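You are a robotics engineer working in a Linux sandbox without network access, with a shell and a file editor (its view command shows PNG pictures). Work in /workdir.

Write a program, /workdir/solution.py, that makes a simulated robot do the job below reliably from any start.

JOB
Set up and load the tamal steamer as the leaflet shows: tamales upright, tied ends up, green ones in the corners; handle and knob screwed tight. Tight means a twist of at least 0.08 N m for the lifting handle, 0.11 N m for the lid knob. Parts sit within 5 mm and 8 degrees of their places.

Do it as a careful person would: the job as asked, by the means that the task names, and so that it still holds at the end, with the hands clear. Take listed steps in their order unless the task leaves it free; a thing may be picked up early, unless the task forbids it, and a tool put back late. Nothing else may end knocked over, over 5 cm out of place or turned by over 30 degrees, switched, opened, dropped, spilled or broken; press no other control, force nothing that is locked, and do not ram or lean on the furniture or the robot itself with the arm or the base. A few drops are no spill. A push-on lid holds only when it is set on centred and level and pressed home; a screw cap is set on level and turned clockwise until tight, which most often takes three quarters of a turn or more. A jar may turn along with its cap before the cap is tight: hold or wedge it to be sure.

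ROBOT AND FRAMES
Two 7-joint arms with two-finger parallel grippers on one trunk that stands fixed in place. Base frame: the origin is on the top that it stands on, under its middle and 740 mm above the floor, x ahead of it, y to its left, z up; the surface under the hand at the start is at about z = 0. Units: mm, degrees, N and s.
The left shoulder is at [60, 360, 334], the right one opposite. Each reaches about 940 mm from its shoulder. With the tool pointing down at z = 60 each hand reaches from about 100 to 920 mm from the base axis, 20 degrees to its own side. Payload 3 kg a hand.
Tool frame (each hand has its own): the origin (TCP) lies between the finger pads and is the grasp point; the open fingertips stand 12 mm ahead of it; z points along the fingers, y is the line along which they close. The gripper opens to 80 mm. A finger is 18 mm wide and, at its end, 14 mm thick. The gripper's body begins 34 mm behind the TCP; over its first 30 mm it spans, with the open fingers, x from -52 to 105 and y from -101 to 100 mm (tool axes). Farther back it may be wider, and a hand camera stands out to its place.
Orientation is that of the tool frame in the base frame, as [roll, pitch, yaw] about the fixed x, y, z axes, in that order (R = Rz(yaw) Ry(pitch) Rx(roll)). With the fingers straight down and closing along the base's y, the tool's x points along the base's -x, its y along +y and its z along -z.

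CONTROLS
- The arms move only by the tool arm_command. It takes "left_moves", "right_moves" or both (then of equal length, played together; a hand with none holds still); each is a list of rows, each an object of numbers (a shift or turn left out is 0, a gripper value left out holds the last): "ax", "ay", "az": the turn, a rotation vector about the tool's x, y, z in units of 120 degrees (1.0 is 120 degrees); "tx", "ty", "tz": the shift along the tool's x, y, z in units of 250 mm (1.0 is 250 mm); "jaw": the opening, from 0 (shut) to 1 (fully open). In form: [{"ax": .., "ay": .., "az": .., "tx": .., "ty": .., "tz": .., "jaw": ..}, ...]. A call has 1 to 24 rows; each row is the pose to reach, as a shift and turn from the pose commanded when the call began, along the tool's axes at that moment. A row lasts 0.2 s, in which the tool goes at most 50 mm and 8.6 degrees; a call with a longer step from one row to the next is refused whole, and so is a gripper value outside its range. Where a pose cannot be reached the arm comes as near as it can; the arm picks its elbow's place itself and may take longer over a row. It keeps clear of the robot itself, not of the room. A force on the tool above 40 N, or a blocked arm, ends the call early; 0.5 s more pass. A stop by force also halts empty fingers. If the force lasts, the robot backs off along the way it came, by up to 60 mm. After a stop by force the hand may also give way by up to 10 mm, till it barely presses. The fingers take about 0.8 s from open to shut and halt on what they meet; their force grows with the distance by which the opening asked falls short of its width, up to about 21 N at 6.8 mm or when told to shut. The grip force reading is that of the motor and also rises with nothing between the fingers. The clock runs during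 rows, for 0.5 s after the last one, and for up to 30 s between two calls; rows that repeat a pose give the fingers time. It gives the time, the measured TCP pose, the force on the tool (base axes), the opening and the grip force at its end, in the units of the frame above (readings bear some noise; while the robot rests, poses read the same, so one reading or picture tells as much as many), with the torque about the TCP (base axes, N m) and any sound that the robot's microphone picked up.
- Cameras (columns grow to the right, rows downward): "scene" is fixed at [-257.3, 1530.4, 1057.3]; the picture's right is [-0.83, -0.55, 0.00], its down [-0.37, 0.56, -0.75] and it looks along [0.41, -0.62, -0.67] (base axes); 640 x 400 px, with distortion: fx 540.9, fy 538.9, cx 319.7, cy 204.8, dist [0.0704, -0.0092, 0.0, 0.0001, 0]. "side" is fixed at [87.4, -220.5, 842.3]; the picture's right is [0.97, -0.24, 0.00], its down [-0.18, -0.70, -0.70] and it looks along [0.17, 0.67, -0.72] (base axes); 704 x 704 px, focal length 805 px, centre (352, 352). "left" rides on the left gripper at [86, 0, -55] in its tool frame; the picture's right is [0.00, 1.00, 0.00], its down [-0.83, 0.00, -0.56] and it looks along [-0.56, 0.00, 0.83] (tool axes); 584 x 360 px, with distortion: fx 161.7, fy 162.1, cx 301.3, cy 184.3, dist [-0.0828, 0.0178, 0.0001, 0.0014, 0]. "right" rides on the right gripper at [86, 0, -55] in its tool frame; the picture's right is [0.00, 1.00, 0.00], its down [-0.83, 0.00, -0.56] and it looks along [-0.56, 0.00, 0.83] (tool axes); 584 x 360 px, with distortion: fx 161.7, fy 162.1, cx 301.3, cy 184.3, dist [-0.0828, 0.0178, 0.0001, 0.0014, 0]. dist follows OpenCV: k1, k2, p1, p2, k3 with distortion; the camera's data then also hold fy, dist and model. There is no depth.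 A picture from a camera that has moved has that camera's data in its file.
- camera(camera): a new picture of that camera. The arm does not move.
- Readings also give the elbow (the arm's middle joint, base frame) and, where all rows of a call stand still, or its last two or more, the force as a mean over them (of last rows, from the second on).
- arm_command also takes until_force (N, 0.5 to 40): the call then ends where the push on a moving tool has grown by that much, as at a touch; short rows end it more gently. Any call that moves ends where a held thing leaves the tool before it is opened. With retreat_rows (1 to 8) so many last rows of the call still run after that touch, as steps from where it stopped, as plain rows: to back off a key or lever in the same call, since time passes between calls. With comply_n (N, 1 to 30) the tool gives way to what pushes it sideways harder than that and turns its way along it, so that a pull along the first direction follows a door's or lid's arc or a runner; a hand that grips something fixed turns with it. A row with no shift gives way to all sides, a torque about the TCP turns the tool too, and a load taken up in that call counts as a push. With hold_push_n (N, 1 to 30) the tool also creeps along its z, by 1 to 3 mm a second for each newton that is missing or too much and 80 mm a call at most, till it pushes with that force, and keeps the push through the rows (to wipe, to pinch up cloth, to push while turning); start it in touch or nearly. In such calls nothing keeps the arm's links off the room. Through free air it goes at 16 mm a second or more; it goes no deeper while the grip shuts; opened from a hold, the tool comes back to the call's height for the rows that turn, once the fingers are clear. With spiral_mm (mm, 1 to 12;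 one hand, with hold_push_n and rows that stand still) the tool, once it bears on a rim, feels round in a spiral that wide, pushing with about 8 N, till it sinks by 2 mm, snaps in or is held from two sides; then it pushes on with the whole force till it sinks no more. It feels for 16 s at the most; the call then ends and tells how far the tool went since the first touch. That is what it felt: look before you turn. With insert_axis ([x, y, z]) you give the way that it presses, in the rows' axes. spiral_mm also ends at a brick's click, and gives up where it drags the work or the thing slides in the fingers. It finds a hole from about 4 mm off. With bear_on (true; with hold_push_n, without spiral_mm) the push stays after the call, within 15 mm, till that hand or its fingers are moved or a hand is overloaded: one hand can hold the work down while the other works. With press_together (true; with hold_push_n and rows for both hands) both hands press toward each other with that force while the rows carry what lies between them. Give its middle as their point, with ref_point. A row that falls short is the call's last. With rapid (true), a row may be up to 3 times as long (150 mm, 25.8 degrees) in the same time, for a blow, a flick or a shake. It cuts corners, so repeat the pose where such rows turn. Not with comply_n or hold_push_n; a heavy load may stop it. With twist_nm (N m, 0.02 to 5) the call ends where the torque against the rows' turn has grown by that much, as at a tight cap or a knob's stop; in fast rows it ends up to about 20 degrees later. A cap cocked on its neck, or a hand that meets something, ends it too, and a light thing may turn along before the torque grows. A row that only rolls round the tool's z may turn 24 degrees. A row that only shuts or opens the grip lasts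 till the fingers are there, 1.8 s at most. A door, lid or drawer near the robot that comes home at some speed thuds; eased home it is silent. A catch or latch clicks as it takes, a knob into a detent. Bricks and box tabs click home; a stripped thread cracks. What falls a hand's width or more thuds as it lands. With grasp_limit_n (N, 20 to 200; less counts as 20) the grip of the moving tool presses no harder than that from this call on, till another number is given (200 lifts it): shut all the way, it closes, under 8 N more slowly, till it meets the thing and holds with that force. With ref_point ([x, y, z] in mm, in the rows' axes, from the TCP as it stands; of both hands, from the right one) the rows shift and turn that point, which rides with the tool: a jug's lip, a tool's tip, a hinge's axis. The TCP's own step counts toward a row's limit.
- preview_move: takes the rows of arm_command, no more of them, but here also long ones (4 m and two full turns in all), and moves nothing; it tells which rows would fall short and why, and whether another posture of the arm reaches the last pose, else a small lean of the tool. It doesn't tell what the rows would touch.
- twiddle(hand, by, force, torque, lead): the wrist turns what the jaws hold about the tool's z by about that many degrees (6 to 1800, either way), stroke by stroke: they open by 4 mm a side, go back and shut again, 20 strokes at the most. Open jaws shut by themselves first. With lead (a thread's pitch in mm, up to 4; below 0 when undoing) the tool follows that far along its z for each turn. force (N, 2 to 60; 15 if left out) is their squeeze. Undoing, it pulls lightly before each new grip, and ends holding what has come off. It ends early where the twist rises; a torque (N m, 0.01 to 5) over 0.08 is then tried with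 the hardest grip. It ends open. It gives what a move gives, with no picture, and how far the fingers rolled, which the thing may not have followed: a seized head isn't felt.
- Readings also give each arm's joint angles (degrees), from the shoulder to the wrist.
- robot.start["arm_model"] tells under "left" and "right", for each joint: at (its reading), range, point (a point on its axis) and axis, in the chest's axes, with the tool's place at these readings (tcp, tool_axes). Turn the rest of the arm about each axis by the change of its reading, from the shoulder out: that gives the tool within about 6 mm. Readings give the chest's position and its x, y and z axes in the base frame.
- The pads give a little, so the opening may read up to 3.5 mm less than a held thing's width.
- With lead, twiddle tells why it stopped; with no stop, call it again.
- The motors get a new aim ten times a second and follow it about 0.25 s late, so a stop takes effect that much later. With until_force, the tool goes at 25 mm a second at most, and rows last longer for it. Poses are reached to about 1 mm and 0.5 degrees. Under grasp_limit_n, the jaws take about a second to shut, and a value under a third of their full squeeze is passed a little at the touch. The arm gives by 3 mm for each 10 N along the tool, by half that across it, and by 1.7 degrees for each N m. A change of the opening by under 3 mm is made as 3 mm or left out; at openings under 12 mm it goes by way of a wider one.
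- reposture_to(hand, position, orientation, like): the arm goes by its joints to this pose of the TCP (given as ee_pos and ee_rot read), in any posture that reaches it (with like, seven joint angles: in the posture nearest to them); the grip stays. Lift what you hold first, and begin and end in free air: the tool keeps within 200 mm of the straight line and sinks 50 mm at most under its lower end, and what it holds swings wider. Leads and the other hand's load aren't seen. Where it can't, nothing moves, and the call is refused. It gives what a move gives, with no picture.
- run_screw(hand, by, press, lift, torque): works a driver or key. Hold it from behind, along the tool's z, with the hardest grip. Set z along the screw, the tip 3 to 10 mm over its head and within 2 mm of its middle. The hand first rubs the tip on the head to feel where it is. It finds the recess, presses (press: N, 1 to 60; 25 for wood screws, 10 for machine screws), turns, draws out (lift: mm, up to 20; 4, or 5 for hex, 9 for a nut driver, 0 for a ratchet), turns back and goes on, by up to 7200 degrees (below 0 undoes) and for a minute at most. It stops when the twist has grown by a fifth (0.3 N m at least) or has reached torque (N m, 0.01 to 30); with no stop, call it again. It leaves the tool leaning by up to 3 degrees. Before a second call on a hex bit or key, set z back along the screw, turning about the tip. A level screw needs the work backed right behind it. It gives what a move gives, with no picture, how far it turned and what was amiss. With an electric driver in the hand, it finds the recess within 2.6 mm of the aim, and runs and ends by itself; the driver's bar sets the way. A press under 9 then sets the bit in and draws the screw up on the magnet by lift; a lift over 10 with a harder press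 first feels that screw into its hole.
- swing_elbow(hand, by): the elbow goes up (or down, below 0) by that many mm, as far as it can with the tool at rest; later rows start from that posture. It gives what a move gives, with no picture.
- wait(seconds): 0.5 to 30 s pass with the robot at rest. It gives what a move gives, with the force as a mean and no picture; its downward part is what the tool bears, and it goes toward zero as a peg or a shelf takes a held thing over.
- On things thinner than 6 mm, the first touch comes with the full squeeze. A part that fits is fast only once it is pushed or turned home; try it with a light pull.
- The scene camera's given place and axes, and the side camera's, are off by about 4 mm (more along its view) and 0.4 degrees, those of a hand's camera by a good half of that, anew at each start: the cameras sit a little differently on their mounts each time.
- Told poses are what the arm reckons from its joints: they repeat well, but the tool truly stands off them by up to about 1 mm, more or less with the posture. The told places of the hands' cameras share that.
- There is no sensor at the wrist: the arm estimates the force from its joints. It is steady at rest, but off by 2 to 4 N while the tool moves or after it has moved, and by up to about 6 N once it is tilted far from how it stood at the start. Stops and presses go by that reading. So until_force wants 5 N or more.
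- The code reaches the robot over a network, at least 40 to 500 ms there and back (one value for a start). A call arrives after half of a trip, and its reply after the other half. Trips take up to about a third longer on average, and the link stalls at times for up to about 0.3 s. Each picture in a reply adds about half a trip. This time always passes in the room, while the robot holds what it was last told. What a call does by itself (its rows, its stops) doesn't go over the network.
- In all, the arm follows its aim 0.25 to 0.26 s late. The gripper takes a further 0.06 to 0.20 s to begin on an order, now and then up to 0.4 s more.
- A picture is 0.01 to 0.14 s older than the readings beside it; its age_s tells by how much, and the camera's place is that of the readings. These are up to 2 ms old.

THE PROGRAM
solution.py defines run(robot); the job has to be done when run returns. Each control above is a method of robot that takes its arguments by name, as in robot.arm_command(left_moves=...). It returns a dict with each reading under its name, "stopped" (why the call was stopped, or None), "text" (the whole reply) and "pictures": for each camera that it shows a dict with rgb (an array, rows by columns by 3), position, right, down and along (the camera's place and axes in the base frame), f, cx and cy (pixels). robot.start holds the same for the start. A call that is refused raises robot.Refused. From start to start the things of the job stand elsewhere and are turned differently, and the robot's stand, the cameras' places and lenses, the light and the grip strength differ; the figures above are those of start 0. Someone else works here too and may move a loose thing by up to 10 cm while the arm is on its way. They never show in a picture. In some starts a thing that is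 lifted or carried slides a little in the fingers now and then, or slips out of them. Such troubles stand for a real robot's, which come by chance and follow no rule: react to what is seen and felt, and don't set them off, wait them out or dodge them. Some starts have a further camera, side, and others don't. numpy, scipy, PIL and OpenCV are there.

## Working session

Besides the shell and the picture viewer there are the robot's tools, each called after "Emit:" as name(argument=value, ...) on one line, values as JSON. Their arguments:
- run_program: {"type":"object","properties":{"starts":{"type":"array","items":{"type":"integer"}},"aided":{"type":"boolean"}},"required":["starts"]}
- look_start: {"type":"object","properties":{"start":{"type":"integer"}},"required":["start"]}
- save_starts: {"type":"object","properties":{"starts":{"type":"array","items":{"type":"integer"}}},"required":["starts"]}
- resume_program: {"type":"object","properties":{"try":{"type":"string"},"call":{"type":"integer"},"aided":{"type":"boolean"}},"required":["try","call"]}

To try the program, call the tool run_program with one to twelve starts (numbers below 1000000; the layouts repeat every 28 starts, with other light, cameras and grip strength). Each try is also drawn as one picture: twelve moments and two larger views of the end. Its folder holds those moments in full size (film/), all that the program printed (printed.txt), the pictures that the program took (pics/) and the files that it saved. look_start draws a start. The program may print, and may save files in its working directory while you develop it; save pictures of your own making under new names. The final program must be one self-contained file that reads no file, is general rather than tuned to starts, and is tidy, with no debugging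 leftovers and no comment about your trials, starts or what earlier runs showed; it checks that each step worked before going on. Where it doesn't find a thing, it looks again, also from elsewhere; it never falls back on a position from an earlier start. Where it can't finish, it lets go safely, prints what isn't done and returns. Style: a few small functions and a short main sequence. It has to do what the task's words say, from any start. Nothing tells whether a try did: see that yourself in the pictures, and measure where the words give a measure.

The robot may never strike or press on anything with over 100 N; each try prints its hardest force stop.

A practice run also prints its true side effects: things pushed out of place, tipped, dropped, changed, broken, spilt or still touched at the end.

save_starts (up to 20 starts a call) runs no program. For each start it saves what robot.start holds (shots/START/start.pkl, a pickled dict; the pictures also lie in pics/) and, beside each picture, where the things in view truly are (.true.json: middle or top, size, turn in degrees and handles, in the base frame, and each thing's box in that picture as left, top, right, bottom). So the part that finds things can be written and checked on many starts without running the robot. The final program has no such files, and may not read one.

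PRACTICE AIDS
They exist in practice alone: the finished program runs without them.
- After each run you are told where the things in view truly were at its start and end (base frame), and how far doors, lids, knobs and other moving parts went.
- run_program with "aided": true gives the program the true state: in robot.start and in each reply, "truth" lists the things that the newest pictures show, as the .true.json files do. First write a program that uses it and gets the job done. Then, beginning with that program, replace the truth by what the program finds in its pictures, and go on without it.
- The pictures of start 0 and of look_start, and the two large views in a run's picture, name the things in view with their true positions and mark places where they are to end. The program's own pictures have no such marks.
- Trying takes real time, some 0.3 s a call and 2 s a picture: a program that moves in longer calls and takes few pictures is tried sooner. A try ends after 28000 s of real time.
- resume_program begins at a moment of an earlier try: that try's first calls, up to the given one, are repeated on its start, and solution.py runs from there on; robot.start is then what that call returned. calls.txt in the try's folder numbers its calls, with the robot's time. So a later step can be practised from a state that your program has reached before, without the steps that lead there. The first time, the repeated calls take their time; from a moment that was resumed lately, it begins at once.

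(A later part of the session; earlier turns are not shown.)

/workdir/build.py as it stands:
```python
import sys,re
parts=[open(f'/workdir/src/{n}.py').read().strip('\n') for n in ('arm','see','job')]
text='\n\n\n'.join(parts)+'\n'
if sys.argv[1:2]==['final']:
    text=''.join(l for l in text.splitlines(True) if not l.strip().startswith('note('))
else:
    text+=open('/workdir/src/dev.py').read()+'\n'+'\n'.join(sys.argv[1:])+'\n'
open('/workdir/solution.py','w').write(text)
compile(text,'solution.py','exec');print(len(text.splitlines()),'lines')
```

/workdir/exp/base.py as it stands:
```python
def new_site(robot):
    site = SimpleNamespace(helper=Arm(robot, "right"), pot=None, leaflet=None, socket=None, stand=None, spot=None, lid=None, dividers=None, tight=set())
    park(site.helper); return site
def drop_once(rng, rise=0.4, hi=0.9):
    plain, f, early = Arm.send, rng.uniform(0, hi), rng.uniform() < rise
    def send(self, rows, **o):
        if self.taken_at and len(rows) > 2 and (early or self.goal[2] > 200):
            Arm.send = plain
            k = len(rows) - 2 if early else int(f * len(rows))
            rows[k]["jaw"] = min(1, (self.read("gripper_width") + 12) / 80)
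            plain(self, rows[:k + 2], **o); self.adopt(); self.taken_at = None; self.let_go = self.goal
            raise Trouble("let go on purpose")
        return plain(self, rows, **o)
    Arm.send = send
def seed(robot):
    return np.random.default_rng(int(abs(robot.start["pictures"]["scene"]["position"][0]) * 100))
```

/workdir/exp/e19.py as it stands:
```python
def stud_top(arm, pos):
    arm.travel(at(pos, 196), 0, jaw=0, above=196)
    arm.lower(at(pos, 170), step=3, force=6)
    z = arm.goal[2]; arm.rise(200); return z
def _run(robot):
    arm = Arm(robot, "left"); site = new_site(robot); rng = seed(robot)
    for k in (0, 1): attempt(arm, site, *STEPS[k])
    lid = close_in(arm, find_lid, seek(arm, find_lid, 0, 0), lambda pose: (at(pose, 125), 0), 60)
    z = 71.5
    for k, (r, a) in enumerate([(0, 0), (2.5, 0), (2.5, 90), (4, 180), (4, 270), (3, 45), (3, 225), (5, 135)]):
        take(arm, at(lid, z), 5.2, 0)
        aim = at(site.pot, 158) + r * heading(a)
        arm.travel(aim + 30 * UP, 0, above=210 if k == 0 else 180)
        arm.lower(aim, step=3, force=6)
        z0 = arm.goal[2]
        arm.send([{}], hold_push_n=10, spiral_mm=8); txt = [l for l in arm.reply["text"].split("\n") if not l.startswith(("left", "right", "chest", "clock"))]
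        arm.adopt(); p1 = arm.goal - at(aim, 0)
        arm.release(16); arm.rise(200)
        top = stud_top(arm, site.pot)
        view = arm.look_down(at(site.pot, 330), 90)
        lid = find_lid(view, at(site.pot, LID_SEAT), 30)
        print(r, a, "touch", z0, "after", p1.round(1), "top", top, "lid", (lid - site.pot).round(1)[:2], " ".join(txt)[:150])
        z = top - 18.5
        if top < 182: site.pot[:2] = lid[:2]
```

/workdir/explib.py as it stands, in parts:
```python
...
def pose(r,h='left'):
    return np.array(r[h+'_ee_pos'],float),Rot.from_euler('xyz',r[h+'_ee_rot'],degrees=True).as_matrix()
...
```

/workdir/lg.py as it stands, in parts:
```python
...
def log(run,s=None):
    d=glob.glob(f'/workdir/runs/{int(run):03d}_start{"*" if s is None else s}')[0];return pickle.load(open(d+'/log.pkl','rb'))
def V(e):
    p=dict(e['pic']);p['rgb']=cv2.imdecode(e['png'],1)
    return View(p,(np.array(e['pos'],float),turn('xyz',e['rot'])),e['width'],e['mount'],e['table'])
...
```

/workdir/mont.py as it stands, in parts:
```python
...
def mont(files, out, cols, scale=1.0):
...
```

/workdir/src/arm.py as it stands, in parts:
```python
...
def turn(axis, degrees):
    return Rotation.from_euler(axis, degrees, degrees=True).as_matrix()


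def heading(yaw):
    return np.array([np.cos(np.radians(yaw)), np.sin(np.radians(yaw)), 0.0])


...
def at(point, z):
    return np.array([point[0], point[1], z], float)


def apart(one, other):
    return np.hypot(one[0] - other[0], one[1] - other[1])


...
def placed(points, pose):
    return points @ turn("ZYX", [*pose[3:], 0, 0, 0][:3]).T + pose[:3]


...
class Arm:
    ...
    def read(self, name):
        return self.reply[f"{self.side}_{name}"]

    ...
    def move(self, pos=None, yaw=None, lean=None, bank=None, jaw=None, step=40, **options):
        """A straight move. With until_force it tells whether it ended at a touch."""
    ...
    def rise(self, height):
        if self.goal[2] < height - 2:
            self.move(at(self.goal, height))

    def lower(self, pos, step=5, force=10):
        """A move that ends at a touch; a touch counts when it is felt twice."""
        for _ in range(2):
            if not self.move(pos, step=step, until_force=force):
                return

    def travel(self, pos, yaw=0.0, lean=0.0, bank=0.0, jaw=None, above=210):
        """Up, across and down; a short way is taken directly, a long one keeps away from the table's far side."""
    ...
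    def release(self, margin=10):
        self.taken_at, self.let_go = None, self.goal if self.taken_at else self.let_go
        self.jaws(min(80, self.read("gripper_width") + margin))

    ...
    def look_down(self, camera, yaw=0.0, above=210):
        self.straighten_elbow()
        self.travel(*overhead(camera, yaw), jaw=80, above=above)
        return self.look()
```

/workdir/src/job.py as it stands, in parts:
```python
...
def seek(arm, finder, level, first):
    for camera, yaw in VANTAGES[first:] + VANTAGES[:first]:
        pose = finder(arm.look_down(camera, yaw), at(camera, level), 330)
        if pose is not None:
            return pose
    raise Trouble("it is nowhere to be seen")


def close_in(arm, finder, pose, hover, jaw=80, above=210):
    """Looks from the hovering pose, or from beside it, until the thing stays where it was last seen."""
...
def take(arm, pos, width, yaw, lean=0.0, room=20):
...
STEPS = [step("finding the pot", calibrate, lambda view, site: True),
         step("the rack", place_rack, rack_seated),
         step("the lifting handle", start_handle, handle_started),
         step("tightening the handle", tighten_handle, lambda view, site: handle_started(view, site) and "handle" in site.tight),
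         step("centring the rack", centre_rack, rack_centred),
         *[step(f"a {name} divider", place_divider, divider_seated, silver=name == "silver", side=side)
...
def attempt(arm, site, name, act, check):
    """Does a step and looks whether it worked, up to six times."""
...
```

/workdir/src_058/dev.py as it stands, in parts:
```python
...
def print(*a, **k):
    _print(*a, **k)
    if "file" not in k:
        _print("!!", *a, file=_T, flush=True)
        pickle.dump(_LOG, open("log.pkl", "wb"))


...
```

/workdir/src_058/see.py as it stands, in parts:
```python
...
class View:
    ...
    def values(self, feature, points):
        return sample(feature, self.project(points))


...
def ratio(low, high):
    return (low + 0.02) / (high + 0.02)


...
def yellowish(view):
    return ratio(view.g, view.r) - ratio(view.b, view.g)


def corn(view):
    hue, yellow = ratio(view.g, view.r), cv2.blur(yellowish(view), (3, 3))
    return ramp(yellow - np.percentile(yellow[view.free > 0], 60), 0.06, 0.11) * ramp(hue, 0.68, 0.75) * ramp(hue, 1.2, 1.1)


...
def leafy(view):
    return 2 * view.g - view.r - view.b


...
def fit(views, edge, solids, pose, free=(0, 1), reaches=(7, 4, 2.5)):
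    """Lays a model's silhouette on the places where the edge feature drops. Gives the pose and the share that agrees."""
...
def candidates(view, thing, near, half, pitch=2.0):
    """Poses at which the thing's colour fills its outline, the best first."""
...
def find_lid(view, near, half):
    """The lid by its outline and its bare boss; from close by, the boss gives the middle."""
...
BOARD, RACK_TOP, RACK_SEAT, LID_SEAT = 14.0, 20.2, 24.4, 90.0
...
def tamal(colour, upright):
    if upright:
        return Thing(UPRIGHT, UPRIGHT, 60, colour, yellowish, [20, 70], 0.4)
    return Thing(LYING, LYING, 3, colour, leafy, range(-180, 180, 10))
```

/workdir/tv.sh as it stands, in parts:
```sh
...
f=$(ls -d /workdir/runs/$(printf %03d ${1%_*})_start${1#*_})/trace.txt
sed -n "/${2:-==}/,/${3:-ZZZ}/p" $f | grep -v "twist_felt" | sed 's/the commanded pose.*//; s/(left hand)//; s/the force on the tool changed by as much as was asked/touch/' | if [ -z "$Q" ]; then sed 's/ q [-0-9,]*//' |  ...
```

Emit:
run_program(starts=[1], aided=true)

```text
start 1: the program crashed; ended at 132 s after 81 calls; force stops 1, the hardest at 40 N; side effects: ts lid is still touched; picture: runs/060_start1/film.png
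truly, at the start (base frame, mm): tamal steamer pot middle [337.0, 556.0, 49.0], turned -89.0 degrees; steaming rack middle [153.0, 919.0, 25.0], turned -79.0 degrees; silver divider middle [340.0, 734.0, 33.0], turned 0.0 degrees; red divider middle [340.0, 802.0, 33.0], turned 0.0 degrees; silver divider middle [340.0, 700.0, 33.0], turned 0.0 degrees; red divider middle [340.0, 768.0, 33.0], turned 0.0 degrees; banana-leaf tamal middle [402.0, 359.0, 28.0], turned -100.0 degrees; banana-leaf tamal middle [394.0, 294.0, 28.0], turned -95.0 degrees; banana-leaf tamal middle [385.0, 222.0, 28.0], turned -98.0 degrees; banana-leaf tamal middle [377.0, 157.0, 28.0], turned -93.0 degrees; corn-husk tamal middle [268.0, 381.0, 28.0], turned -94.0 degrees; corn-husk tamal middle [259.0, 307.0, 28.0], turned -99.0 degrees; corn-husk tamal middle [251.0, 240.0, 28.0], turned -96.0 degrees; corn-husk tamal middle [242.0, 166.0, 28.0], turned -101.0 degrees; domed steamer lid middle [515.0, 949.0, 34.0], turned -86.0 degrees; lifting handle middle [195.0, 780.0, 39.0], turned -90.0 degrees
truly, at the end (base frame, mm): tamal steamer pot middle [338.0, 555.0, 49.0], turned -88.0 degrees; steaming rack middle [338.0, 554.0, 29.0], turned -75.0 degrees; silver divider middle [340.0, 734.0, 33.0], turned 0.0 degrees; red divider middle [340.0, 802.0, 33.0], turned 0.0 degrees; silver divider middle [340.0, 700.0, 33.0], turned 0.0 degrees; red divider middle [340.0, 768.0, 33.0], turned 0.0 degrees; banana-leaf tamal middle [402.0, 359.0, 28.0], turned -100.0 degrees; banana-leaf tamal middle [394.0, 294.0, 28.0], turned -95.0 degrees; banana-leaf tamal middle [385.0, 222.0, 28.0], turned -98.0 degrees; banana-leaf tamal middle [377.0, 157.0, 28.0], turned -93.0 degrees; corn-husk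 tamal middle [268.0, 381.0, 28.0], turned -94.0 degrees; corn-husk tamal middle [259.0, 307.0, 28.0], turned -99.0 degrees; corn-husk tamal middle [251.0, 240.0, 28.0], turned -96.0 degrees; corn-husk tamal middle [242.0, 166.0, 28.0], turned -101.0 degrees; domed steamer lid middle [338.0, 556.0, 124.0], turned -91.0 degrees; lifting handle middle [195.0, 780.0, 39.0], turned -90.0 degrees
0 0 touch 161.1 after [  0.7   0.3 160.9] top 170.0 lid [0.6 0.2] stops so far: 1, the hardest at 40 N stopped in row 1 (left hand): the force on the tool passed its limit at 40 N (the readings are from after the sto
Traceback (most recent call last):
  File "solution.py", line 1466, in run
    _run(robot)
    ~~~~^^^^^^^
  File "solution.py", line 1499, in _run
    take(arm, at(lid, z), 5.2, 0)
    ~~~~^^^^^^^^^^^^^^^^^^^^^^^^^
  File "solution.py", line 788, in take
    arm.reach_round(pos)
    ~~~~~~~~~~~~~~~^^^^^
  File "solution.py", line 194, in reach_round
    raise Trouble("the fingers met something")
<run_path>.Trouble: the fingers met something
```

```bash
cd /workdir && grep -A3 "lower<_run" runs/060_start1/trace.txt | cut -c1-420 | head -8; sed -i 's/at(pos, 170), step=3/at(pos, 160), step=3/; s/at(pos, 196), 0, jaw=0, above=196/at(pos, 186), 0, jaw=0, above=186/; s/top - 18.5/top - 8.5/; s/top < 182/top < 172/; s/(0, 0), (2.5, 0)/(3, 0), (2.5, 0)/' exp/e19.py; python3 build.py "$(cat exp/base.py exp/e19.py)"
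```

```text
111 l lower<_run n10 338.0,555.8,161.1 y0 l-0 F -0.8,-0.4,-3.9 T -0.05 w 5.3 25.7 q -21,-17,-16,166,-9,30,-29 stopped in row 10 (left hand): the force on the tool changed by as much as was asked; the commanded pose now l
112 l lower<_run n2 337.8,555.8,161.1 y0 l-0 F -1.3,-0.7,-3.3 T 0.03 w 5.3 26.3 q -21,-17,-16,167,-9,30,-29 stopped in row 2 (left hand): the force on the tool changed by as much as was asked; the commanded pose now li
113 l _run<<module> n1 338.1,556.2,160.9 y0 l-0 F -1.8,-1.1,-4.2 T -0.05 w 5.3 25.9 q -21,-17,-16,166,-9,30,-29 stopped in row 1 (left hand): the force on the tool passed its limit at 40 N (the readings are from after the 
114 l jaws<release n1 338.3,556.2,161.0 y-0 l-0 F -2.1,-1.0,-1.2 T -0.07 w 21.2 0.1 q -21,-17,-16,166,-9,30,-29
115 l _run<<module> n1 337.9,556.3,200.4 y0 l-0 F -0.8,-0.2,-0.4 T 0.08 w 21.2 0.1 q -22,-24,-15,165,-10,39,-28
1512 lines
```

Emit:
run_program(starts=[1], aided=true)

```text
start 1: the program ran to its end; ended at 438 s after 220 calls; force stops 1, the hardest at 40 N; side effects: none; picture: runs/061_start1/film.png
truly, at the start (base frame, mm): tamal steamer pot middle [337.0, 556.0, 49.0], turned -89.0 degrees; steaming rack middle [153.0, 919.0, 25.0], turned -79.0 degrees; silver divider middle [340.0, 734.0, 33.0], turned 0.0 degrees; red divider middle [340.0, 802.0, 33.0], turned 0.0 degrees; silver divider middle [340.0, 700.0, 33.0], turned 0.0 degrees; red divider middle [340.0, 768.0, 33.0], turned 0.0 degrees; banana-leaf tamal middle [402.0, 359.0, 28.0], turned -100.0 degrees; banana-leaf tamal middle [394.0, 294.0, 28.0], turned -95.0 degrees; banana-leaf tamal middle [385.0, 222.0, 28.0], turned -98.0 degrees; banana-leaf tamal middle [377.0, 157.0, 28.0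], turned -93.0 degrees; corn-husk tamal middle [268.0, 381.0, 28.0], turned -94.0 degrees; corn-husk tamal middle [259.0, 307.0, 28.0], turned -99.0 degrees; corn-husk tamal middle [251.0, 240.0, 28.0], turned -96.0 degrees; corn-husk tamal middle [242.0, 166.0, 28.0], turned -101.0 degrees; domed steamer lid middle [515.0, 949.0, 34.0], turned -86.0 degrees; lifting handle middle [195.0, 780.0, 39.0], turned -90.0 degrees
truly, at the end (base frame, mm): tamal steamer pot middle [344.0, 556.0, 49.0], turned -96.0 degrees; steaming rack middle [342.0, 556.0, 29.0], turned -86.0 degrees; silver divider middle [340.0, 734.0, 33.0], turned 0.0 degrees; red divider middle [340.0, 802.0, 33.0], turned 0.0 degrees; silver divider middle [340.0, 700.0, 33.0], turned 0.0 degrees; red divider middle [340.0, 768.0, 33.0], turned 0.0 degrees; banana-leaf tamal middle [402.0, 359.0, 28.0], turned -100.0 degrees; banana-leaf tamal middle [394.0, 294.0, 28.0], turned -95.0 degrees; banana-leaf tamal middle [385.0, 222.0, 28.0], turned -98.0 degrees; banana-leaf tamal middle [377.0, 157.0, 28.0], turned -93.0 degrees; corn-husk tamal middle [268.0, 381.0, 28.0], turned -94.0 degrees; corn-husk tamal middle [259.0, 307.0, 28.0], turned -99.0 degrees; corn-husk tamal middle [251.0, 240.0, 28.0], turned -96.0 degrees; corn-husk tamal middle [242.0, 166.0, 28.0], turned -101.0 degrees; domed steamer lid middle [336.0, 556.0, 129.0], turned -72.0 degrees; lifting handle middle [195.0, 780.0, 39.0], turned -90.0 degrees
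Trouble with the rack: it slipped out of the fingers.
3 0 touch 167.2 after [  1.4  -5.4 165.8] top 175.2 lid [ 6.  -4.5] the left tool went since the first touch: [1.2, -5.9, -1.3]
2.5 0 touch 171.5 after [  6.3   2.3 166.4] top 175.6 lid [6.6 1.5] the left tool went since the first touch: [5.0, 2.8, -1.8]
2.5 90 touch 169.1 after [  5.3  -3.1 166.2] top 175.8 lid [ 4.5 -0.1] the left tool went since the first touch: [4.6, -3.4, -2.9]
4 180 touch 169.6 after [ -2.5   3.8 168. ] top 175.7 lid [-0.6  1.3] the left tool went since the first touch: [-3.2, 3.8, -1.5]
4 270 touch 167.3 after [ -2.4   3.2 166.2] top 175.5 lid [-2.2 -0.8] the left tool went since the first touch: [-3.3, 2.5, -0.3] stops so far: 1, the hardest at 40 N stopped in row 1 (left hand): the force on the tool p
3 45 touch 167.0 after [  5.4  -2.4 166. ] top 175.6 lid [8.4 0.4] the left tool went since the first touch: [5.2, -1.9, -0.9] stops so far: 1, the hardest at 40 N
3 225 touch 169.0 after [ -0.4   5.1 166.2] top 175.3 lid [-2.1  3.1] the left tool went since the first touch: [-1.5, 4.7, -2.9] stops so far: 1, the hardest at 40 N
5 135 touch 167.4 after [  4.1  -4.3 166.6] top 175.5 lid [ 1.9 -0.5] the left tool went since the first touch: [3.2, -4.9, -0.8] stops so far: 1, the hardest at 40 N
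```

```bash
cd /workdir && cat > exp/e19.py <<'EOF'
def stud_top(arm, pos):
    arm.travel(at(pos, 186), 0, jaw=0, above=186)
    arm.lower(at(pos, 160), step=3, force=6)
    z = arm.goal[2]; arm.rise(200); return z
def hook(arm, pot):
    def tool(aside, high, bank):
        return at(pot, 98.6 + high) + [0, aside - 91, 0] + turn("x", bank) @ [0, 91, 62.9]
    arm.travel(tool(7, 32, 8), 0, 0, 8, above=arm.goal[2] if arm.goal[2] > 150 else 210)
    arm.lower(tool(7, 2, 8), step=4, force=6); z0 = arm.goal[2] - tool(7, 2, 8)[2]
    arm.move(tool(-3, 2, 8), step=2); f = arm.read("force")
    arm.move(tool(-3, 2, 0), bank=0, step=2)
    arm.lower(tool(-3, -4, 0), step=2, force=6)
    return z0, f
def _run(robot):
    arm = Arm(robot, "left"); site = new_site(robot); rng = seed(robot)
    for k in (0, 1): attempt(arm, site, *STEPS[k])
    lid = close_in(arm, find_lid, seek(arm, find_lid, 0, 0), lambda pose: (at(pose, 125), 0), 60)
    z = 71.5
    for k, (r, a) in enumerate([(0, 0), (2.5, 0), (2.5, 90), (4, 180), (3.5, 270), (4, 45), (4, 225), (5, 135), (4, 315), (5, 0)]):
        take(arm, at(lid, z), 5.2, 0)
        arm.rise(190)
        z0, f = hook(arm, site.pot[:3] + r * heading(a)); p1 = arm.goal[2]
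        arm.release(16); arm.rise(200)
        top = stud_top(arm, site.pot)
        view = arm.look_down(at(site.pot, 330), 90)
        lid = find_lid(view, at(site.pot, LID_SEAT), 30)
        print(r, a, "touch", round(z0, 1), f, "after", round(p1, 1), "top", top, "lid", (lid - site.pot).round(1)[:2])
        z = top - 8.5
        if top < 172: site.pot[:2] = lid[:2]
EOF
python3 build.py "$(cat exp/base.py exp/e19.py)"
```

```text
1517 lines
```

Emit:
run_program(starts=[1], aided=true)

```text
start 1: the program ran to its end; ended at 383 s after 266 calls; force stops 0; side effects: none; picture: runs/062_start1/film.png
truly, at the start (base frame, mm): tamal steamer pot middle [337.0, 556.0, 49.0], turned -89.0 degrees; steaming rack middle [153.0, 919.0, 25.0], turned -79.0 degrees; silver divider middle [340.0, 734.0, 33.0], turned 0.0 degrees; red divider middle [340.0, 802.0, 33.0], turned 0.0 degrees; silver divider middle [340.0, 700.0, 33.0], turned 0.0 degrees; red divider middle [340.0, 768.0, 33.0], turned 0.0 degrees; banana-leaf tamal middle [402.0, 359.0, 28.0], turned -100.0 degrees; banana-leaf tamal middle [394.0, 294.0, 28.0], turned -95.0 degrees; banana-leaf tamal middle [385.0, 222.0, 28.0], turned -98.0 degrees; banana-leaf tamal middle [377.0, 157.0, 28.0], turned -93.0 degrees; corn-husk tamal middle [268.0, 381.0, 28.0], turned -94.0 degrees; corn-husk tamal middle [259.0, 307.0, 28.0], turned -99.0 degrees; corn-husk tamal middle [251.0, 240.0, 28.0], turned -96.0 degrees; corn-husk tamal middle [242.0, 166.0, 28.0], turned -101.0 degrees; domed steamer lid middle [515.0, 949.0, 34.0], turned -86.0 degrees; lifting handle middle [195.0, 780.0, 39.0], turned -90.0 degrees
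truly, at the end (base frame, mm): tamal steamer pot middle [340.0, 530.0, 49.0], turned -88.0 degrees; steaming rack middle [342.0, 532.0, 29.0], turned -78.0 degrees; silver divider middle [340.0, 734.0, 33.0], turned 0.0 degrees; red divider middle [340.0, 802.0, 33.0], turned 0.0 degrees; silver divider middle [340.0, 700.0, 33.0], turned 0.0 degrees; red divider middle [340.0, 768.0, 33.0], turned 0.0 degrees; banana-leaf tamal middle [402.0, 359.0, 28.0], turned -100.0 degrees; banana-leaf tamal middle [394.0, 294.0, 28.0], turned -95.0 degrees; banana-leaf tamal middle [385.0, 222.0, 28.0], turned -98.0 degrees; banana-leaf tamal middle [377.0, 157.0, 28.0], turned -93.0 degrees; corn-husk tamal middle [268.0, 381.0, 28.0], turned -94.0 degrees; corn-husk tamal middle [259.0, 307.0, 28.0], turned -99.0 degrees; corn-husk tamal middle [251.0, 240.0, 28.0], turned -96.0 degrees; corn-husk tamal middle [242.0, 166.0, 28.0], turned -101.0 degrees; domed steamer lid middle [344.0, 532.0, 130.0], turned -75.0 degrees; lifting handle middle [195.0, 780.0, 39.0], turned -90.0 degrees
0 0 touch 0.0 [-0.7, 0.3, -1.6] after 161.7 top 171.1 lid [ 0.7 -1. ]
2.5 0 touch 0.0 [-1.4, 2.4, -1.7] after 162.8 top 170.4 lid [ 2.7 -2.8]
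2.5 90 touch 0.0 [-0.9, 0.3, -3.8] after 166.1 top 175.3 lid [0.5 0.3]
4 180 touch 0.0 [-0.2, 1.5, -2.4] after 162.0 top 170.2 lid [-4.3 -1.5]
3.5 270 touch 0.0 [-1.1, 4.6, -1.5] after 161.9 top 170.4 lid [ 0.9 -5.9]
4 45 touch 0.0 [0.0, 0.8, -4.6] after 165.6 top 174.9 lid [3.  0.2]
4 225 touch 0.0 [0.7, 2.4, -1.2] after 162.3 top 170.1 lid [-2.8 -5. ]
5 135 touch 0.0 [-1.4, 0.4, -2.5] after 167.2 top 175.5 lid [-2.7  0.4]
4 315 touch 0.0 [-2.2, 3.0, -0.8] after 161.8 top 170.4 lid [ 2.4 -5.7]
5 0 touch 0.0 [-2.7, 2.2, -1.7] after 167.2 top 176.3 lid [ 6.  -2.5]
```

```bash
cd /workdir && awk '/== a corn tamal/{n++} n==4' runs/059_start106/trace.txt | grep -v "^   look" | sed 's/the commanded pose.*//; s/(left hand)//; s/the force on the tool changed by as much as was asked/touch/' | cut -c1-175 | head -48
```

```text
== a corn tamal {'colour': 'corn', 'cell': array([48.,  0.]), 'axis': 0}
892 l travel<look_down n1 286.1,602.7,210.6 y90 l34 F -2.2,0.4,-0.2 T 0.06 w 80.0 0.0 q -28,-11,-29,148,14,70,27
896 l travel<look_down n12 520.0,261.3,266.5 y0 l34 F -1.0,-1.1,1.9 T 0.02 w 80.0 0.0 q 6,12,4,112,5,90,9
901 l travel<close_in n8 300.9,388.7,140.0 y0 l30 F -1.3,-1.4,1.5 T -0.02 w 80.0 0.1 q -2,-12,-4,164,-4,59,-2
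   # close [234.1, 388.49, 24.0, 4.35, 0.0, 0.0]
903 l survey<take_upright_tamal n2 299.9,318.5,140.1 y0 l30 F -1.6,-1.0,1.1 T -0.09 w 80.0 0.0 q 5,-12,2,164,5,59,4
   # survey [234.88, 388.48, 28.68, 4.28, 1.57, 0.0]
   # way None 1
905 l travel<nudge n1 300.5,319.1,149.7 y0 l30 F -1.2,-1.5,2.3 T -0.22 w 80.0 0.1 q 5,-14,2,163,5,61,4
908 l travel<nudge n11 320.1,437.4,150.1 y-76 l38 F 1.6,-0.3,1.6 T 0.01 w 80.0 0.0 q 0,-18,1,171,-49,51,-35
909 l travel<nudge n2 320.0,438.6,80.4 y-76 l38 F 1.0,-0.4,2.4 T 0.07 w 80.0 0.2 q -4,0,1,167,-64,42,-19
912 l lower<nudge n8 320.2,438.0,40.3 y-76 l38 F 0.5,-1.0,2.9 T 0.19 w 80.0 0.1 q -4,10,0,163,-72,40,-10
914 l nudge<take_upright_tamal n11 310.4,384.2,40.9 y-76 l38 F 0.6,-0.8,2.1 T 0.1 w 80.0 0.1 q 1,10,6,164,-62,41,-8
915 l nudge<take_upright_tamal n1 310.5,389.6,40.7 y-76 l38 F 0.3,-1.6,1.5 T 0.0 w 80.0 0.0 q 1,10,6,165,-64,41,-8
916 l nudge<take_upright_tamal n3 310.1,389.5,150.1 y-76 l38 F -0.7,-1.5,1.1 T -0.23 w 80.0 0.0 q 5,-19,8,171,-40,54,-33
919 l travel<close_in n11 300.3,388.0,139.7 y0 l30 F -1.8,-2.4,0.8 T -0.04 w 80.0 0.0 q -3,-13,-2,164,-3,58,-2
   # close [228.06, 377.4, 24.0, -37.22, 0.0, 0.0]
921 l travel<close_in n1 299.5,378.0,139.8 y0 l30 F 0.7,0.3,1.0 T 0.02 w 80.0 0.0 q -2,-13,-1,164,-2,58,-1
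   # close [227.63, 377.66, 24.0, -36.64, 0.0, 0.0]
923 l survey<take_upright_tamal n2 299.6,306.5,140.3 y-0 l30 F -0.5,-0.6,1.4 T -0.04 w 80.0 0.1 q 5,-12,5,164,7,58,4
   # survey [228.58, 377.23, 29.22, -37.0, 1.02, 0.0]
   # way (np.float64(-37.00158167857043), 35) 0
926 l travel<pinch n5 261.2,352.3,139.8 y-37 l35 F -1.2,-0.9,2.3 T -0.07 w 38.2 0.0 q 6,-18,7,170,-13,61,-15
928 l travel<pinch n3 261.3,352.9,55.8 y-37 l35 F 0.7,-0.7,2.3 T 0.13 w 38.2 0.0 q 3,4,7,168,-23,42,-5
929 l lower<reach_round n5 261.7,352.5,30.8 y-37 l35 F 0.1,-1.7,2.8 T 0.03 w 38.2 0.1 q 3,10,5,167,-28,38,-1
931 l jaws<pinch n1 261.6,352.4,30.9 y-37 l35 F 0.0,-1.9,3.0 T 0.05 w 21.8 17.7 q 3,10,5,167,-28,38,-1
   # pinch 12.81 21.8 17.7
932 l stand_up<take_upright_tamal n6 260.9,352.4,95.2 y-37 l35 F 0.0,-1.2,2.5 T -0.11 w 13.7 0.1 q 4,-7,8,170,-17,50,-11 stopped in row 5 : the held thing left the tool; 
!! Trouble with a corn tamal: it slipped out of the fingers.
   # 
933 l jaws<release n1 260.9,352.4,95.0 y-37 l35 F 0.2,-1.2,2.2 T -0.12 w 23.8 0.1 q 4,-7,8,170,-17,50,-10
935 l recover n4 260.3,352.5,235.4 y-37 l35 F 0.7,-0.3,0.5 T -0.12 w 23.8 0.1 q 8,-36,7,166,-10,82,-20
939 l travel<look_down n17 285.9,602.9,210.4 y90 l34 F -2.5,-0.5,-0.6 T 0.18 w 79.6 0.0 q -32,-10,-25,148,16,71,26
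940 l travel<look_down n1 285.3,601.9,175.3 y90 l34 F -2.1,0.3,0.6 T 0.33 w 79.6 0.1 q -31,-5,-25,149,18,66,22
   # pot [285.52, 546.56, 0.0, -1.36]
   # tuft 0.0
941 l travel<look_down n1 286.2,601.9,210.1 y90 l34 F -1.5,-0.9,-0.7 T 0.2 w 79.6 0.0 q -32,-10,-25,148,15,71,26
945 l travel<look_down n12 520.1,260.3,265.7 y0 l34 F -0.9,-1.7,2.7 T -0.01 w 79.6 0.0 q 3,12,8,112,4,90,9
950 l travel<close_in n7 299.3,375.8,139.9 y-0 l30 F -0.9,-2.8,0.1 T -0.11 w 79.6 0.0 q -4,-13,1,164,-2,59,-2
   # close [231.74, 375.22, 24.0, -35.9, 0.0, 0.0]
951 l survey<take_upright_tamal n2 299.8,305.5,139.7 y0 l30 F -2.3,-0.6,3.0 T -0.15 w 79.6 0.1 q 3,-12,7,163,7,58,4
   # survey [232.36, 375.15, 29.43, -36.12, 1.1, 0.0]
   # way (np.float64(-36.119843304127244), 30) 0
954 l travel<pinch n5 265.4,350.8,139.5 y-36 l30 F 0.1,-1.0,0.0 T 0.03 w 37.4 0.0 q 5,-21,8,172,-11,57,-17
956 l travel<pinch n3 264.9,351.2,55.9 y-36 l30 F -0.5,-1.7,1.8 T 0.16 w 37.4 0.1 q 0,1,8,171,-23,37,-6
957 l lower<reach_round n5 265.7,351.5,31.4 y-36 l30 F -0.2,-0.4,2.7 T 0.01 w 37.4 0.0 q 0,8,6,169,-29,33,-1
959 l jaws<pinch n1 265.7,351.5,31.4 y-36 l30 F -0.8,-0.3,3.2 T 0.05 w 21.4 18.5 q 0,8,6,169,-29,33,-1
   # pinch 12.81 21.4 18.5
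```

```bash
cd /workdir && cat > tw.sh <<'EOF'
#!/bin/bash
# tw.sh RUN_START 'awk condition on step counter n / line' : very compact trace
f=$(ls -d /workdir/runs/$(printf %03d ${1%_*})_start${1#*_})/trace.txt
awk -v a=$2 -v b=$3 '/^[0-9]/{t=$1} t>=a && t<=b' $f | grep -v -E "twist_felt|^   # $" | sed 's/the commanded pose.*//; s/(left hand)//; s/the force on the tool changed by as much as was asked/touch/; s/stopped in row/@/; s/ T [-0-9.]*//; s/<[a-z_]*//; s/\([0-9]\)\.[0-9]*\([],]\)/\1\2/g' | if [ -z "$Q" ]; then sed 's/ q [-0-9,]*//' | grep -v " travel "; else cat; fi | cut -c1-${W:-130}
EOF
chmod +x tw.sh; ./tw.sh 59_106 959 1075 | head -50; Q=1 ./tw.sh 59_106 985 1020 | grep travel
```

```text
959 l jaws n1 265,351,31.4 y-36 l30 F -0,-0,3.2 w 21.4 18.5
   # pinch 12.81 21.4 18.5
961 l stand_up n6 264,351,118.0 y-36 l30 F 0,-0,1.4 w 21.4 17.8
963 l stand_up n9 524,103,117.1 y-90 l30 F 0,-1,1.2 w 21.4 18.2
966 l stand_up n8 525,104,117.7 y-90 l-30 F -1,0,-0.2 w 21.4 17.5
   look 102
967 l stand_up n4 525,103,117.3 y-90 l-56 F -2,-1,-1.2 w 21.4 17.2
   # plumb -56.0
968 l stand_up n1 525,103,99.3 y-90 l-56 F -2,-2,0.4 w 21.4 18.0
970 l lower n6 525,103,91.1 y-90 l-56 F -1,-2,0.7 w 21.4 17.4 @ 6 : touch; 
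972 l lower n2 525,103,91.0 y-90 l-56 F -2,-1,0.1 w 21.4 17.8 @ 2 : touch; 
973 l jaws n1 525,103,90.9 y-90 l-56 F -2,-1,0.1 w 41.3 0.1
974 l stand_up n2 524,103,140.0 y-90 l-56 F -3,-1,-0.2 w 41.3 0.0
   look 103
   # close [523, 103, 49, -90, -90, 0]
   look 104
   # close [524, 102, 49, -90, -90, 0]
981 l survey n2 543,33,140.4 y-0 l30 F -1,-0,1.1 w 80.0 0.0
   look 105
   # survey [524, 102, 49, -90, -90, 0]
   # way (np.float64(-90.00000000000001), 30) 0
988 l lower n5 524,103,91.9 y-90 l30 F 0,0,2.2 w 38.2 0.0
989 l jaws n1 524,103,92.0 y-90 l30 F -0,0,2.1 w 21.8 18.5
   # pinch 12.81 21.8 18.5
991 l load_tamal n4 524,103,149.4 y-90 l30 F 0,0,1.2 w 14.0 0.1 @ 4 : the held thing left the tool; 
!! Trouble with a corn tamal: it slipped out of the fingers.
992 l jaws n1 524,103,149.7 y-90 l30 F 1,1,1.5 w 24.2 0.2
993 l recover n3 523,103,235.0 y-90 l30 F -0,-0,2.1 w 24.2 0.0
   look 106
   # pot [285, 546, 0, -1]
   # tuft 0.0
   look 107
!! Trouble with a corn tamal: the hand met something on its way.
1010 l jaws n1 590,146,150.9 y0 l30 F 0,-1,1.2 w 80.0 0.1 hardest press of base, trunk or arm so far: 44 N
1011 l recover n3 589,146,235.0 y0 l30 F 0,-0,1.4 w 80.0 0.1 hardest press of base, trunk or arm so far: 44 N
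   look 108
   # pot [285, 546, 0, -1]
   # tuft 0.0
   look 109
!! Trouble with a corn tamal: the hand met something on its way.
1025 l jaws n1 601,145,151.8 y0 l30 F -0,-2,1.6 w 80.0 0.0 the left wrist leant on something, up to 4 N hardest press of base, tru
1027 l recover n3 602,145,236.2 y0 l30 F -1,-1,2.0 w 80.0 0.0 the left wrist leant on something, up to 8 N hardest press of base, 
   look 110
   # pot [285, 546, 0, -1]
   # tuft 0.0
   look 111
!! Trouble with a corn tamal: the hand met something on its way.
1044 l jaws n1 587,149,153.4 y1 l31 F 0,0,1.6 w 80.0 0.1 hardest press of base, trunk or arm so far: 105 N
1045 l recover n3 587,149,235.2 y1 l31 F -0,-1,0.6 w 80.0 0.1 hardest press of base, trunk or arm so far: 105 N
   look 112
985 l travel n13 524,102,139.8 y-90 l30 F 0,0,2.7 w 38.2 0.1 q 26,23,11,117,-32,64,-34
986 l travel n1 524,103,117.1 y-90 l30 F -0,-0,1.7 w 38.2 0.1 q 26,26,10,116,-33,62,-32
999 l travel n24 280,565,210.8 y83 l34 F -2,-0,1.0 w 80.0 0.1 q -23,-16,-30,152,10,71,27
999 l travel n1 270,585,210.2 y90 l34 F -2,-0,0.1 w 80.0 0.1 q -25,-15,-32,152,12,70,29
1000 l travel n1 270,583,176.5 y90 l34 F -2,-1,-0.3 w 80.0 0.1 q -24,-10,-33,153,14,65,25
1002 l travel n1 270,584,210.4 y90 l34 F -2,-0,-0.1 w 80.0 0.1 q -26,-16,-32,152,12,70,29
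1005 l travel n12 519,258,266.7 y-0 l34 F 1,-2,1.3 w 80.0 0.0 q 10,12,0,111,5,91,8
1009 l travel n5 590,146,150.9 y0 l30 F 0,-1,1.2 w 80.0 0.0 q 15,34,4,96,8,80,16 the left wrist leant on something, up to 80 N har
1013 l travel n4 449,146,235.3 y0 l30 F -0,-2,2.0 w 80.0 0.0 q 17,6,7,124,12,78,19 hardest press of base, trunk or arm so far: 44 
1016 l travel n12 290,573,209.0 y90 l34 F -1,-2,0.2 w 80.0 0.0 q -24,-15,-30,152,14,69,31 hardest press of base, trunk or arm so f
1017 l travel n1 290,571,175.8 y90 l34 F -1,-0,1.1 w 80.0 0.0 q -23,-9,-30,153,17,64,26 hardest press of base, trunk or arm so far
1018 l travel n1 291,573,210.3 y90 l34 F -1,-0,-0.6 w 80.0 0.0 q -24,-15,-30,152,14,69,30 hardest press of base, trunk or arm so f
```

```bash
cd /workdir && grep -n "^!!" runs/059_start108/trace.txt | head -3; grep -B1 "^!!" runs/059_start108/trace.txt | cut -c1-60 | head -8; ./tw.sh 59_108 1000 1075 | tail -42
```

```text
562:!! Trouble with a corn tamal: it slipped out of the fingers.
683:!! Trouble with a corn tamal: it slipped out of the fingers.
792:!! Trouble with a corn tamal: the grip missed.
719 l travel<load_tamal n2 391.4,384.5,222.7 y-90 l30 F 0.6,
!! Trouble with a corn tamal: it slipped out of the fingers.
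--
861 l load_tamal n4 523.8,68.1,148.4 y-90 l30 F -0.1,-0.4,-0
!! Trouble with a corn tamal: it slipped out of the fingers.
--
1005 l jaws<pinch n1 395.8,430.9,91.3 y-90 l30 F 1.5,0.2,-0.
!! Trouble with a corn tamal: the grip missed.
!! Trouble with a corn tamal: the grip missed.
1006 l jaws n1 395,430,91.3 y-90 l30 F 1,0,-0.5 w 37.8 0.1
1008 l recover n4 397,432,235.5 y-90 l30 F 0,-1,-1.4 w 37.8 0.1
   look 116
   # pot [318, 559, 0, -2]
   # tuft 0.0
   look 117
   look 118
   # close [399, 428, 49, -90, -90, 0]
   look 119
   # close [396, 429, 49, -90, -90, 0]
1027 l survey n2 438,358,139.6 y0 l30 F 0,0,0.9 w 80.0 0.0
   look 120
   # survey [398, 431, 45, -90, -90, 0]
   # way (np.float64(-90.0), 30) 3
1034 l lower n5 398,430,88.3 y-90 l30 F 1,0,0.0 w 37.5 0.1
1036 l jaws n1 398,430,88.3 y-90 l30 F 1,0,0.0 w 13.5 0.1
   # pinch 13.51 13.5 0.1
1037 l jaws n1 398,430,88.2 y-90 l30 F 1,0,0.0 w 27.5 0.0
1039 l jaws n1 398,430,88.2 y-90 l30 F 1,0,0.0 w 10.5 0.0
   # pinch 11.01 10.5 0.0
1040 l jaws n1 398,430,88.1 y-90 l30 F 1,0,0.0 w 27.5 0.0
1041 l jaws n1 398,430,88.1 y-90 l30 F 1,0,0.0 w 7.0 0.0
   # pinch 8.01 7.0 0.0
1042 l jaws n1 398,430,88.0 y-90 l30 F 1,0,-0.1 w 28.0 0.1
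!! Trouble with a corn tamal: the grip missed.
1043 l jaws n1 398,430,88.0 y-90 l30 F 1,0,-0.1 w 38.0 0.1
1045 l recover n4 399,431,235.2 y-90 l30 F 1,-0,-1.5 w 38.0 0.0
   look 121
   # pot [318, 560, 0, -2]
   # tuft 0.0
   look 122
   look 123
   look 124
   look 125
   # close [395, 429, 49, -90, -90, 0]
   look 126
   # close [396, 430, 49, -90, -90, 0]
1073 l survey n2 435,358,139.9 y0 l30 F 0,-1,0.4 w 80.0 0.1
   look 127
   # survey [399, 430, 55, -90, -90, 0]
   # way (np.float64(-90.0), 30) 3
```

```bash
cd /workdir && python3 lg.py 59_108 117 118 119 120
```

```text
(no output)
```

View /workdir/v/a.png

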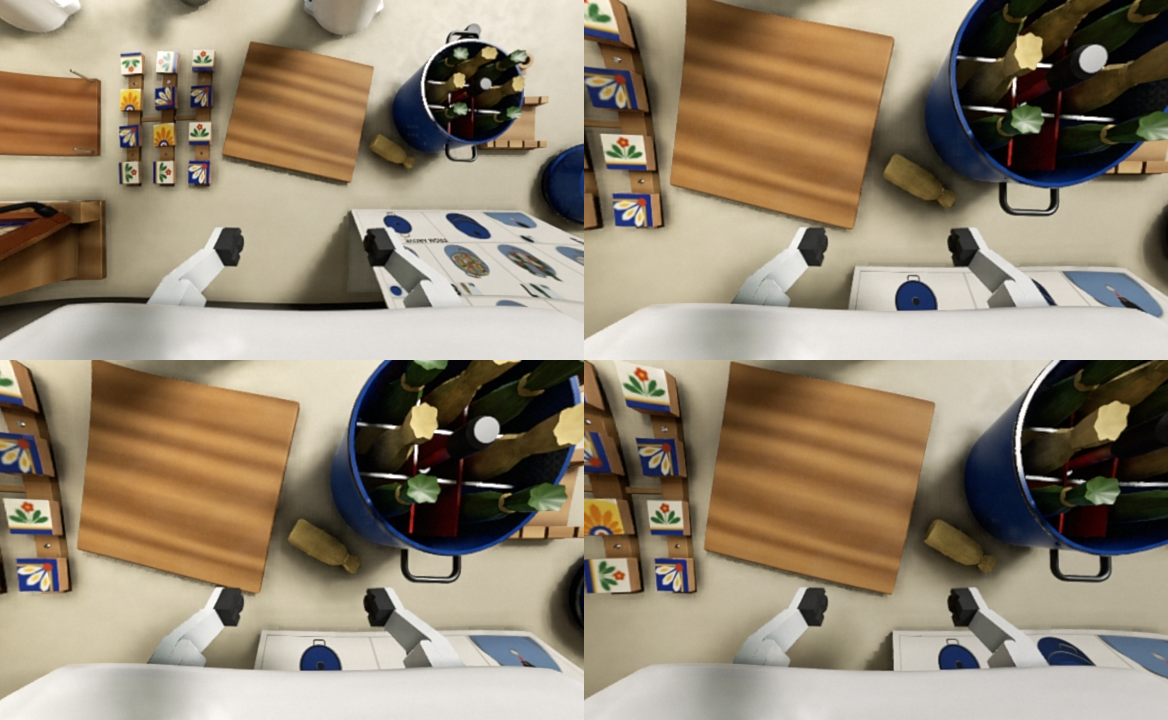

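```bash
cd /workdir && cat > q.py <<'EOF'
from lg import *
L=log(59,108); ims=[]
for k in (117,118,119,120):
    v=V(L[k]); near=np.array([413,459,24.])
    for up in (False,True):
        th=tamal(corn,up)
        for g in candidates(v,th,at(near,0 if up else 24),100):
            out=[]
            for edge in (leafy,yellowish,lambda v:-v.b, lambda v: -ratio(v.b,v.g)):
                p,a=fit([v],edge,th.solids,g,(0,1,3)); out.append(round(float(a),2))
            filled=min(v.values(corn(v), placed((s + s.mean(0)) / 2, p)).mean() for s in th.solids)
            if apart(g,near)<70: print(k,up,g,p,out,round(float(filled),2))
    if k in (118,120):
        for f in (corn(v),leafy(v)*2+.3,yellowish(v)*1.5+.2): ims.append(cv2.cvtColor(np.uint8(np.clip(f,0,1)*255),cv2.COLOR_GRAY2BGR)[100:260,230:480].repeat(2,0).repeat(2,1))
mont(ims,'v/a.png',3)
EOF
python3 q.py
```

```text
117 False [ 423.  449.   24. -110.] [ 415.34  455.14   24.   -103.4 ] [0.28, 0.54, 0.53, 0.57] 1.0
117 True [407. 403.   0.  70.] [403.96 419.7    0.   106.93] [0.12, 0.41, 0.25, 0.38] 0.63
117 True [439. 461.   0.  20.] [423.98 473.47   0.   -46.4 ] [0.17, 0.38, 0.38, 0.43] 0.0
118 False [413. 459.  24.  60.] [413.6  458.25  24.    59.75] [0.46, 0.79, 0.6, 0.82] 1.0
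118 False [ 391.  423.   24. -120.] [ 396.76  429.24   24.   -120.06] [0.3, 0.54, 0.31, 0.54] 0.0
118 True [399. 429.   0.  20.] [400.01 429.81   0.    -9.32] [0.29, 0.63, 0.38, 0.68] 1.0
118 True [421. 469.   0.  20.] [417.75 461.1    0.   -43.14] [0.08, 0.42, 0.38, 0.36] 1.0
119 False [413. 459.  24.  60.] [413.27 458.67  24.    59.57] [0.49, 0.81, 0.61, 0.86] 1.0
119 False [ 391.  423.   24. -120.] [ 395.71  428.55   24.   -120.19] [0.26, 0.51, 0.27, 0.52] 0.0
119 True [397. 431.   0.  20.] [397.18 430.25   0.    25.15] [0.58, 0.74, 0.42, 0.86] 1.0
119 True [421. 473.   0.  20.] [416.97 464.93   0.   -22.71] [0.13, 0.57, 0.42, 0.56] 1.0
120 False [413. 455.  24.  60.] [413.12 456.08  24.    60.48] [0.25, 0.75, 0.44, 0.76] 1.0
120 False [ 391.  419.   24. -120.] [ 395.23  424.5    24.   -119.56] [0.18, 0.5, 0.32, 0.53] 0.0
120 True [397. 415.   0.  70.] [400.08 425.06   0.   102.56] [0.08, 0.46, 0.17, 0.49] 1.0
120 True [423. 461.   0.  20.] [414.27 447.21   0.   -32.45] [0.08, 0.35, 0.24, 0.41] 0.92
```

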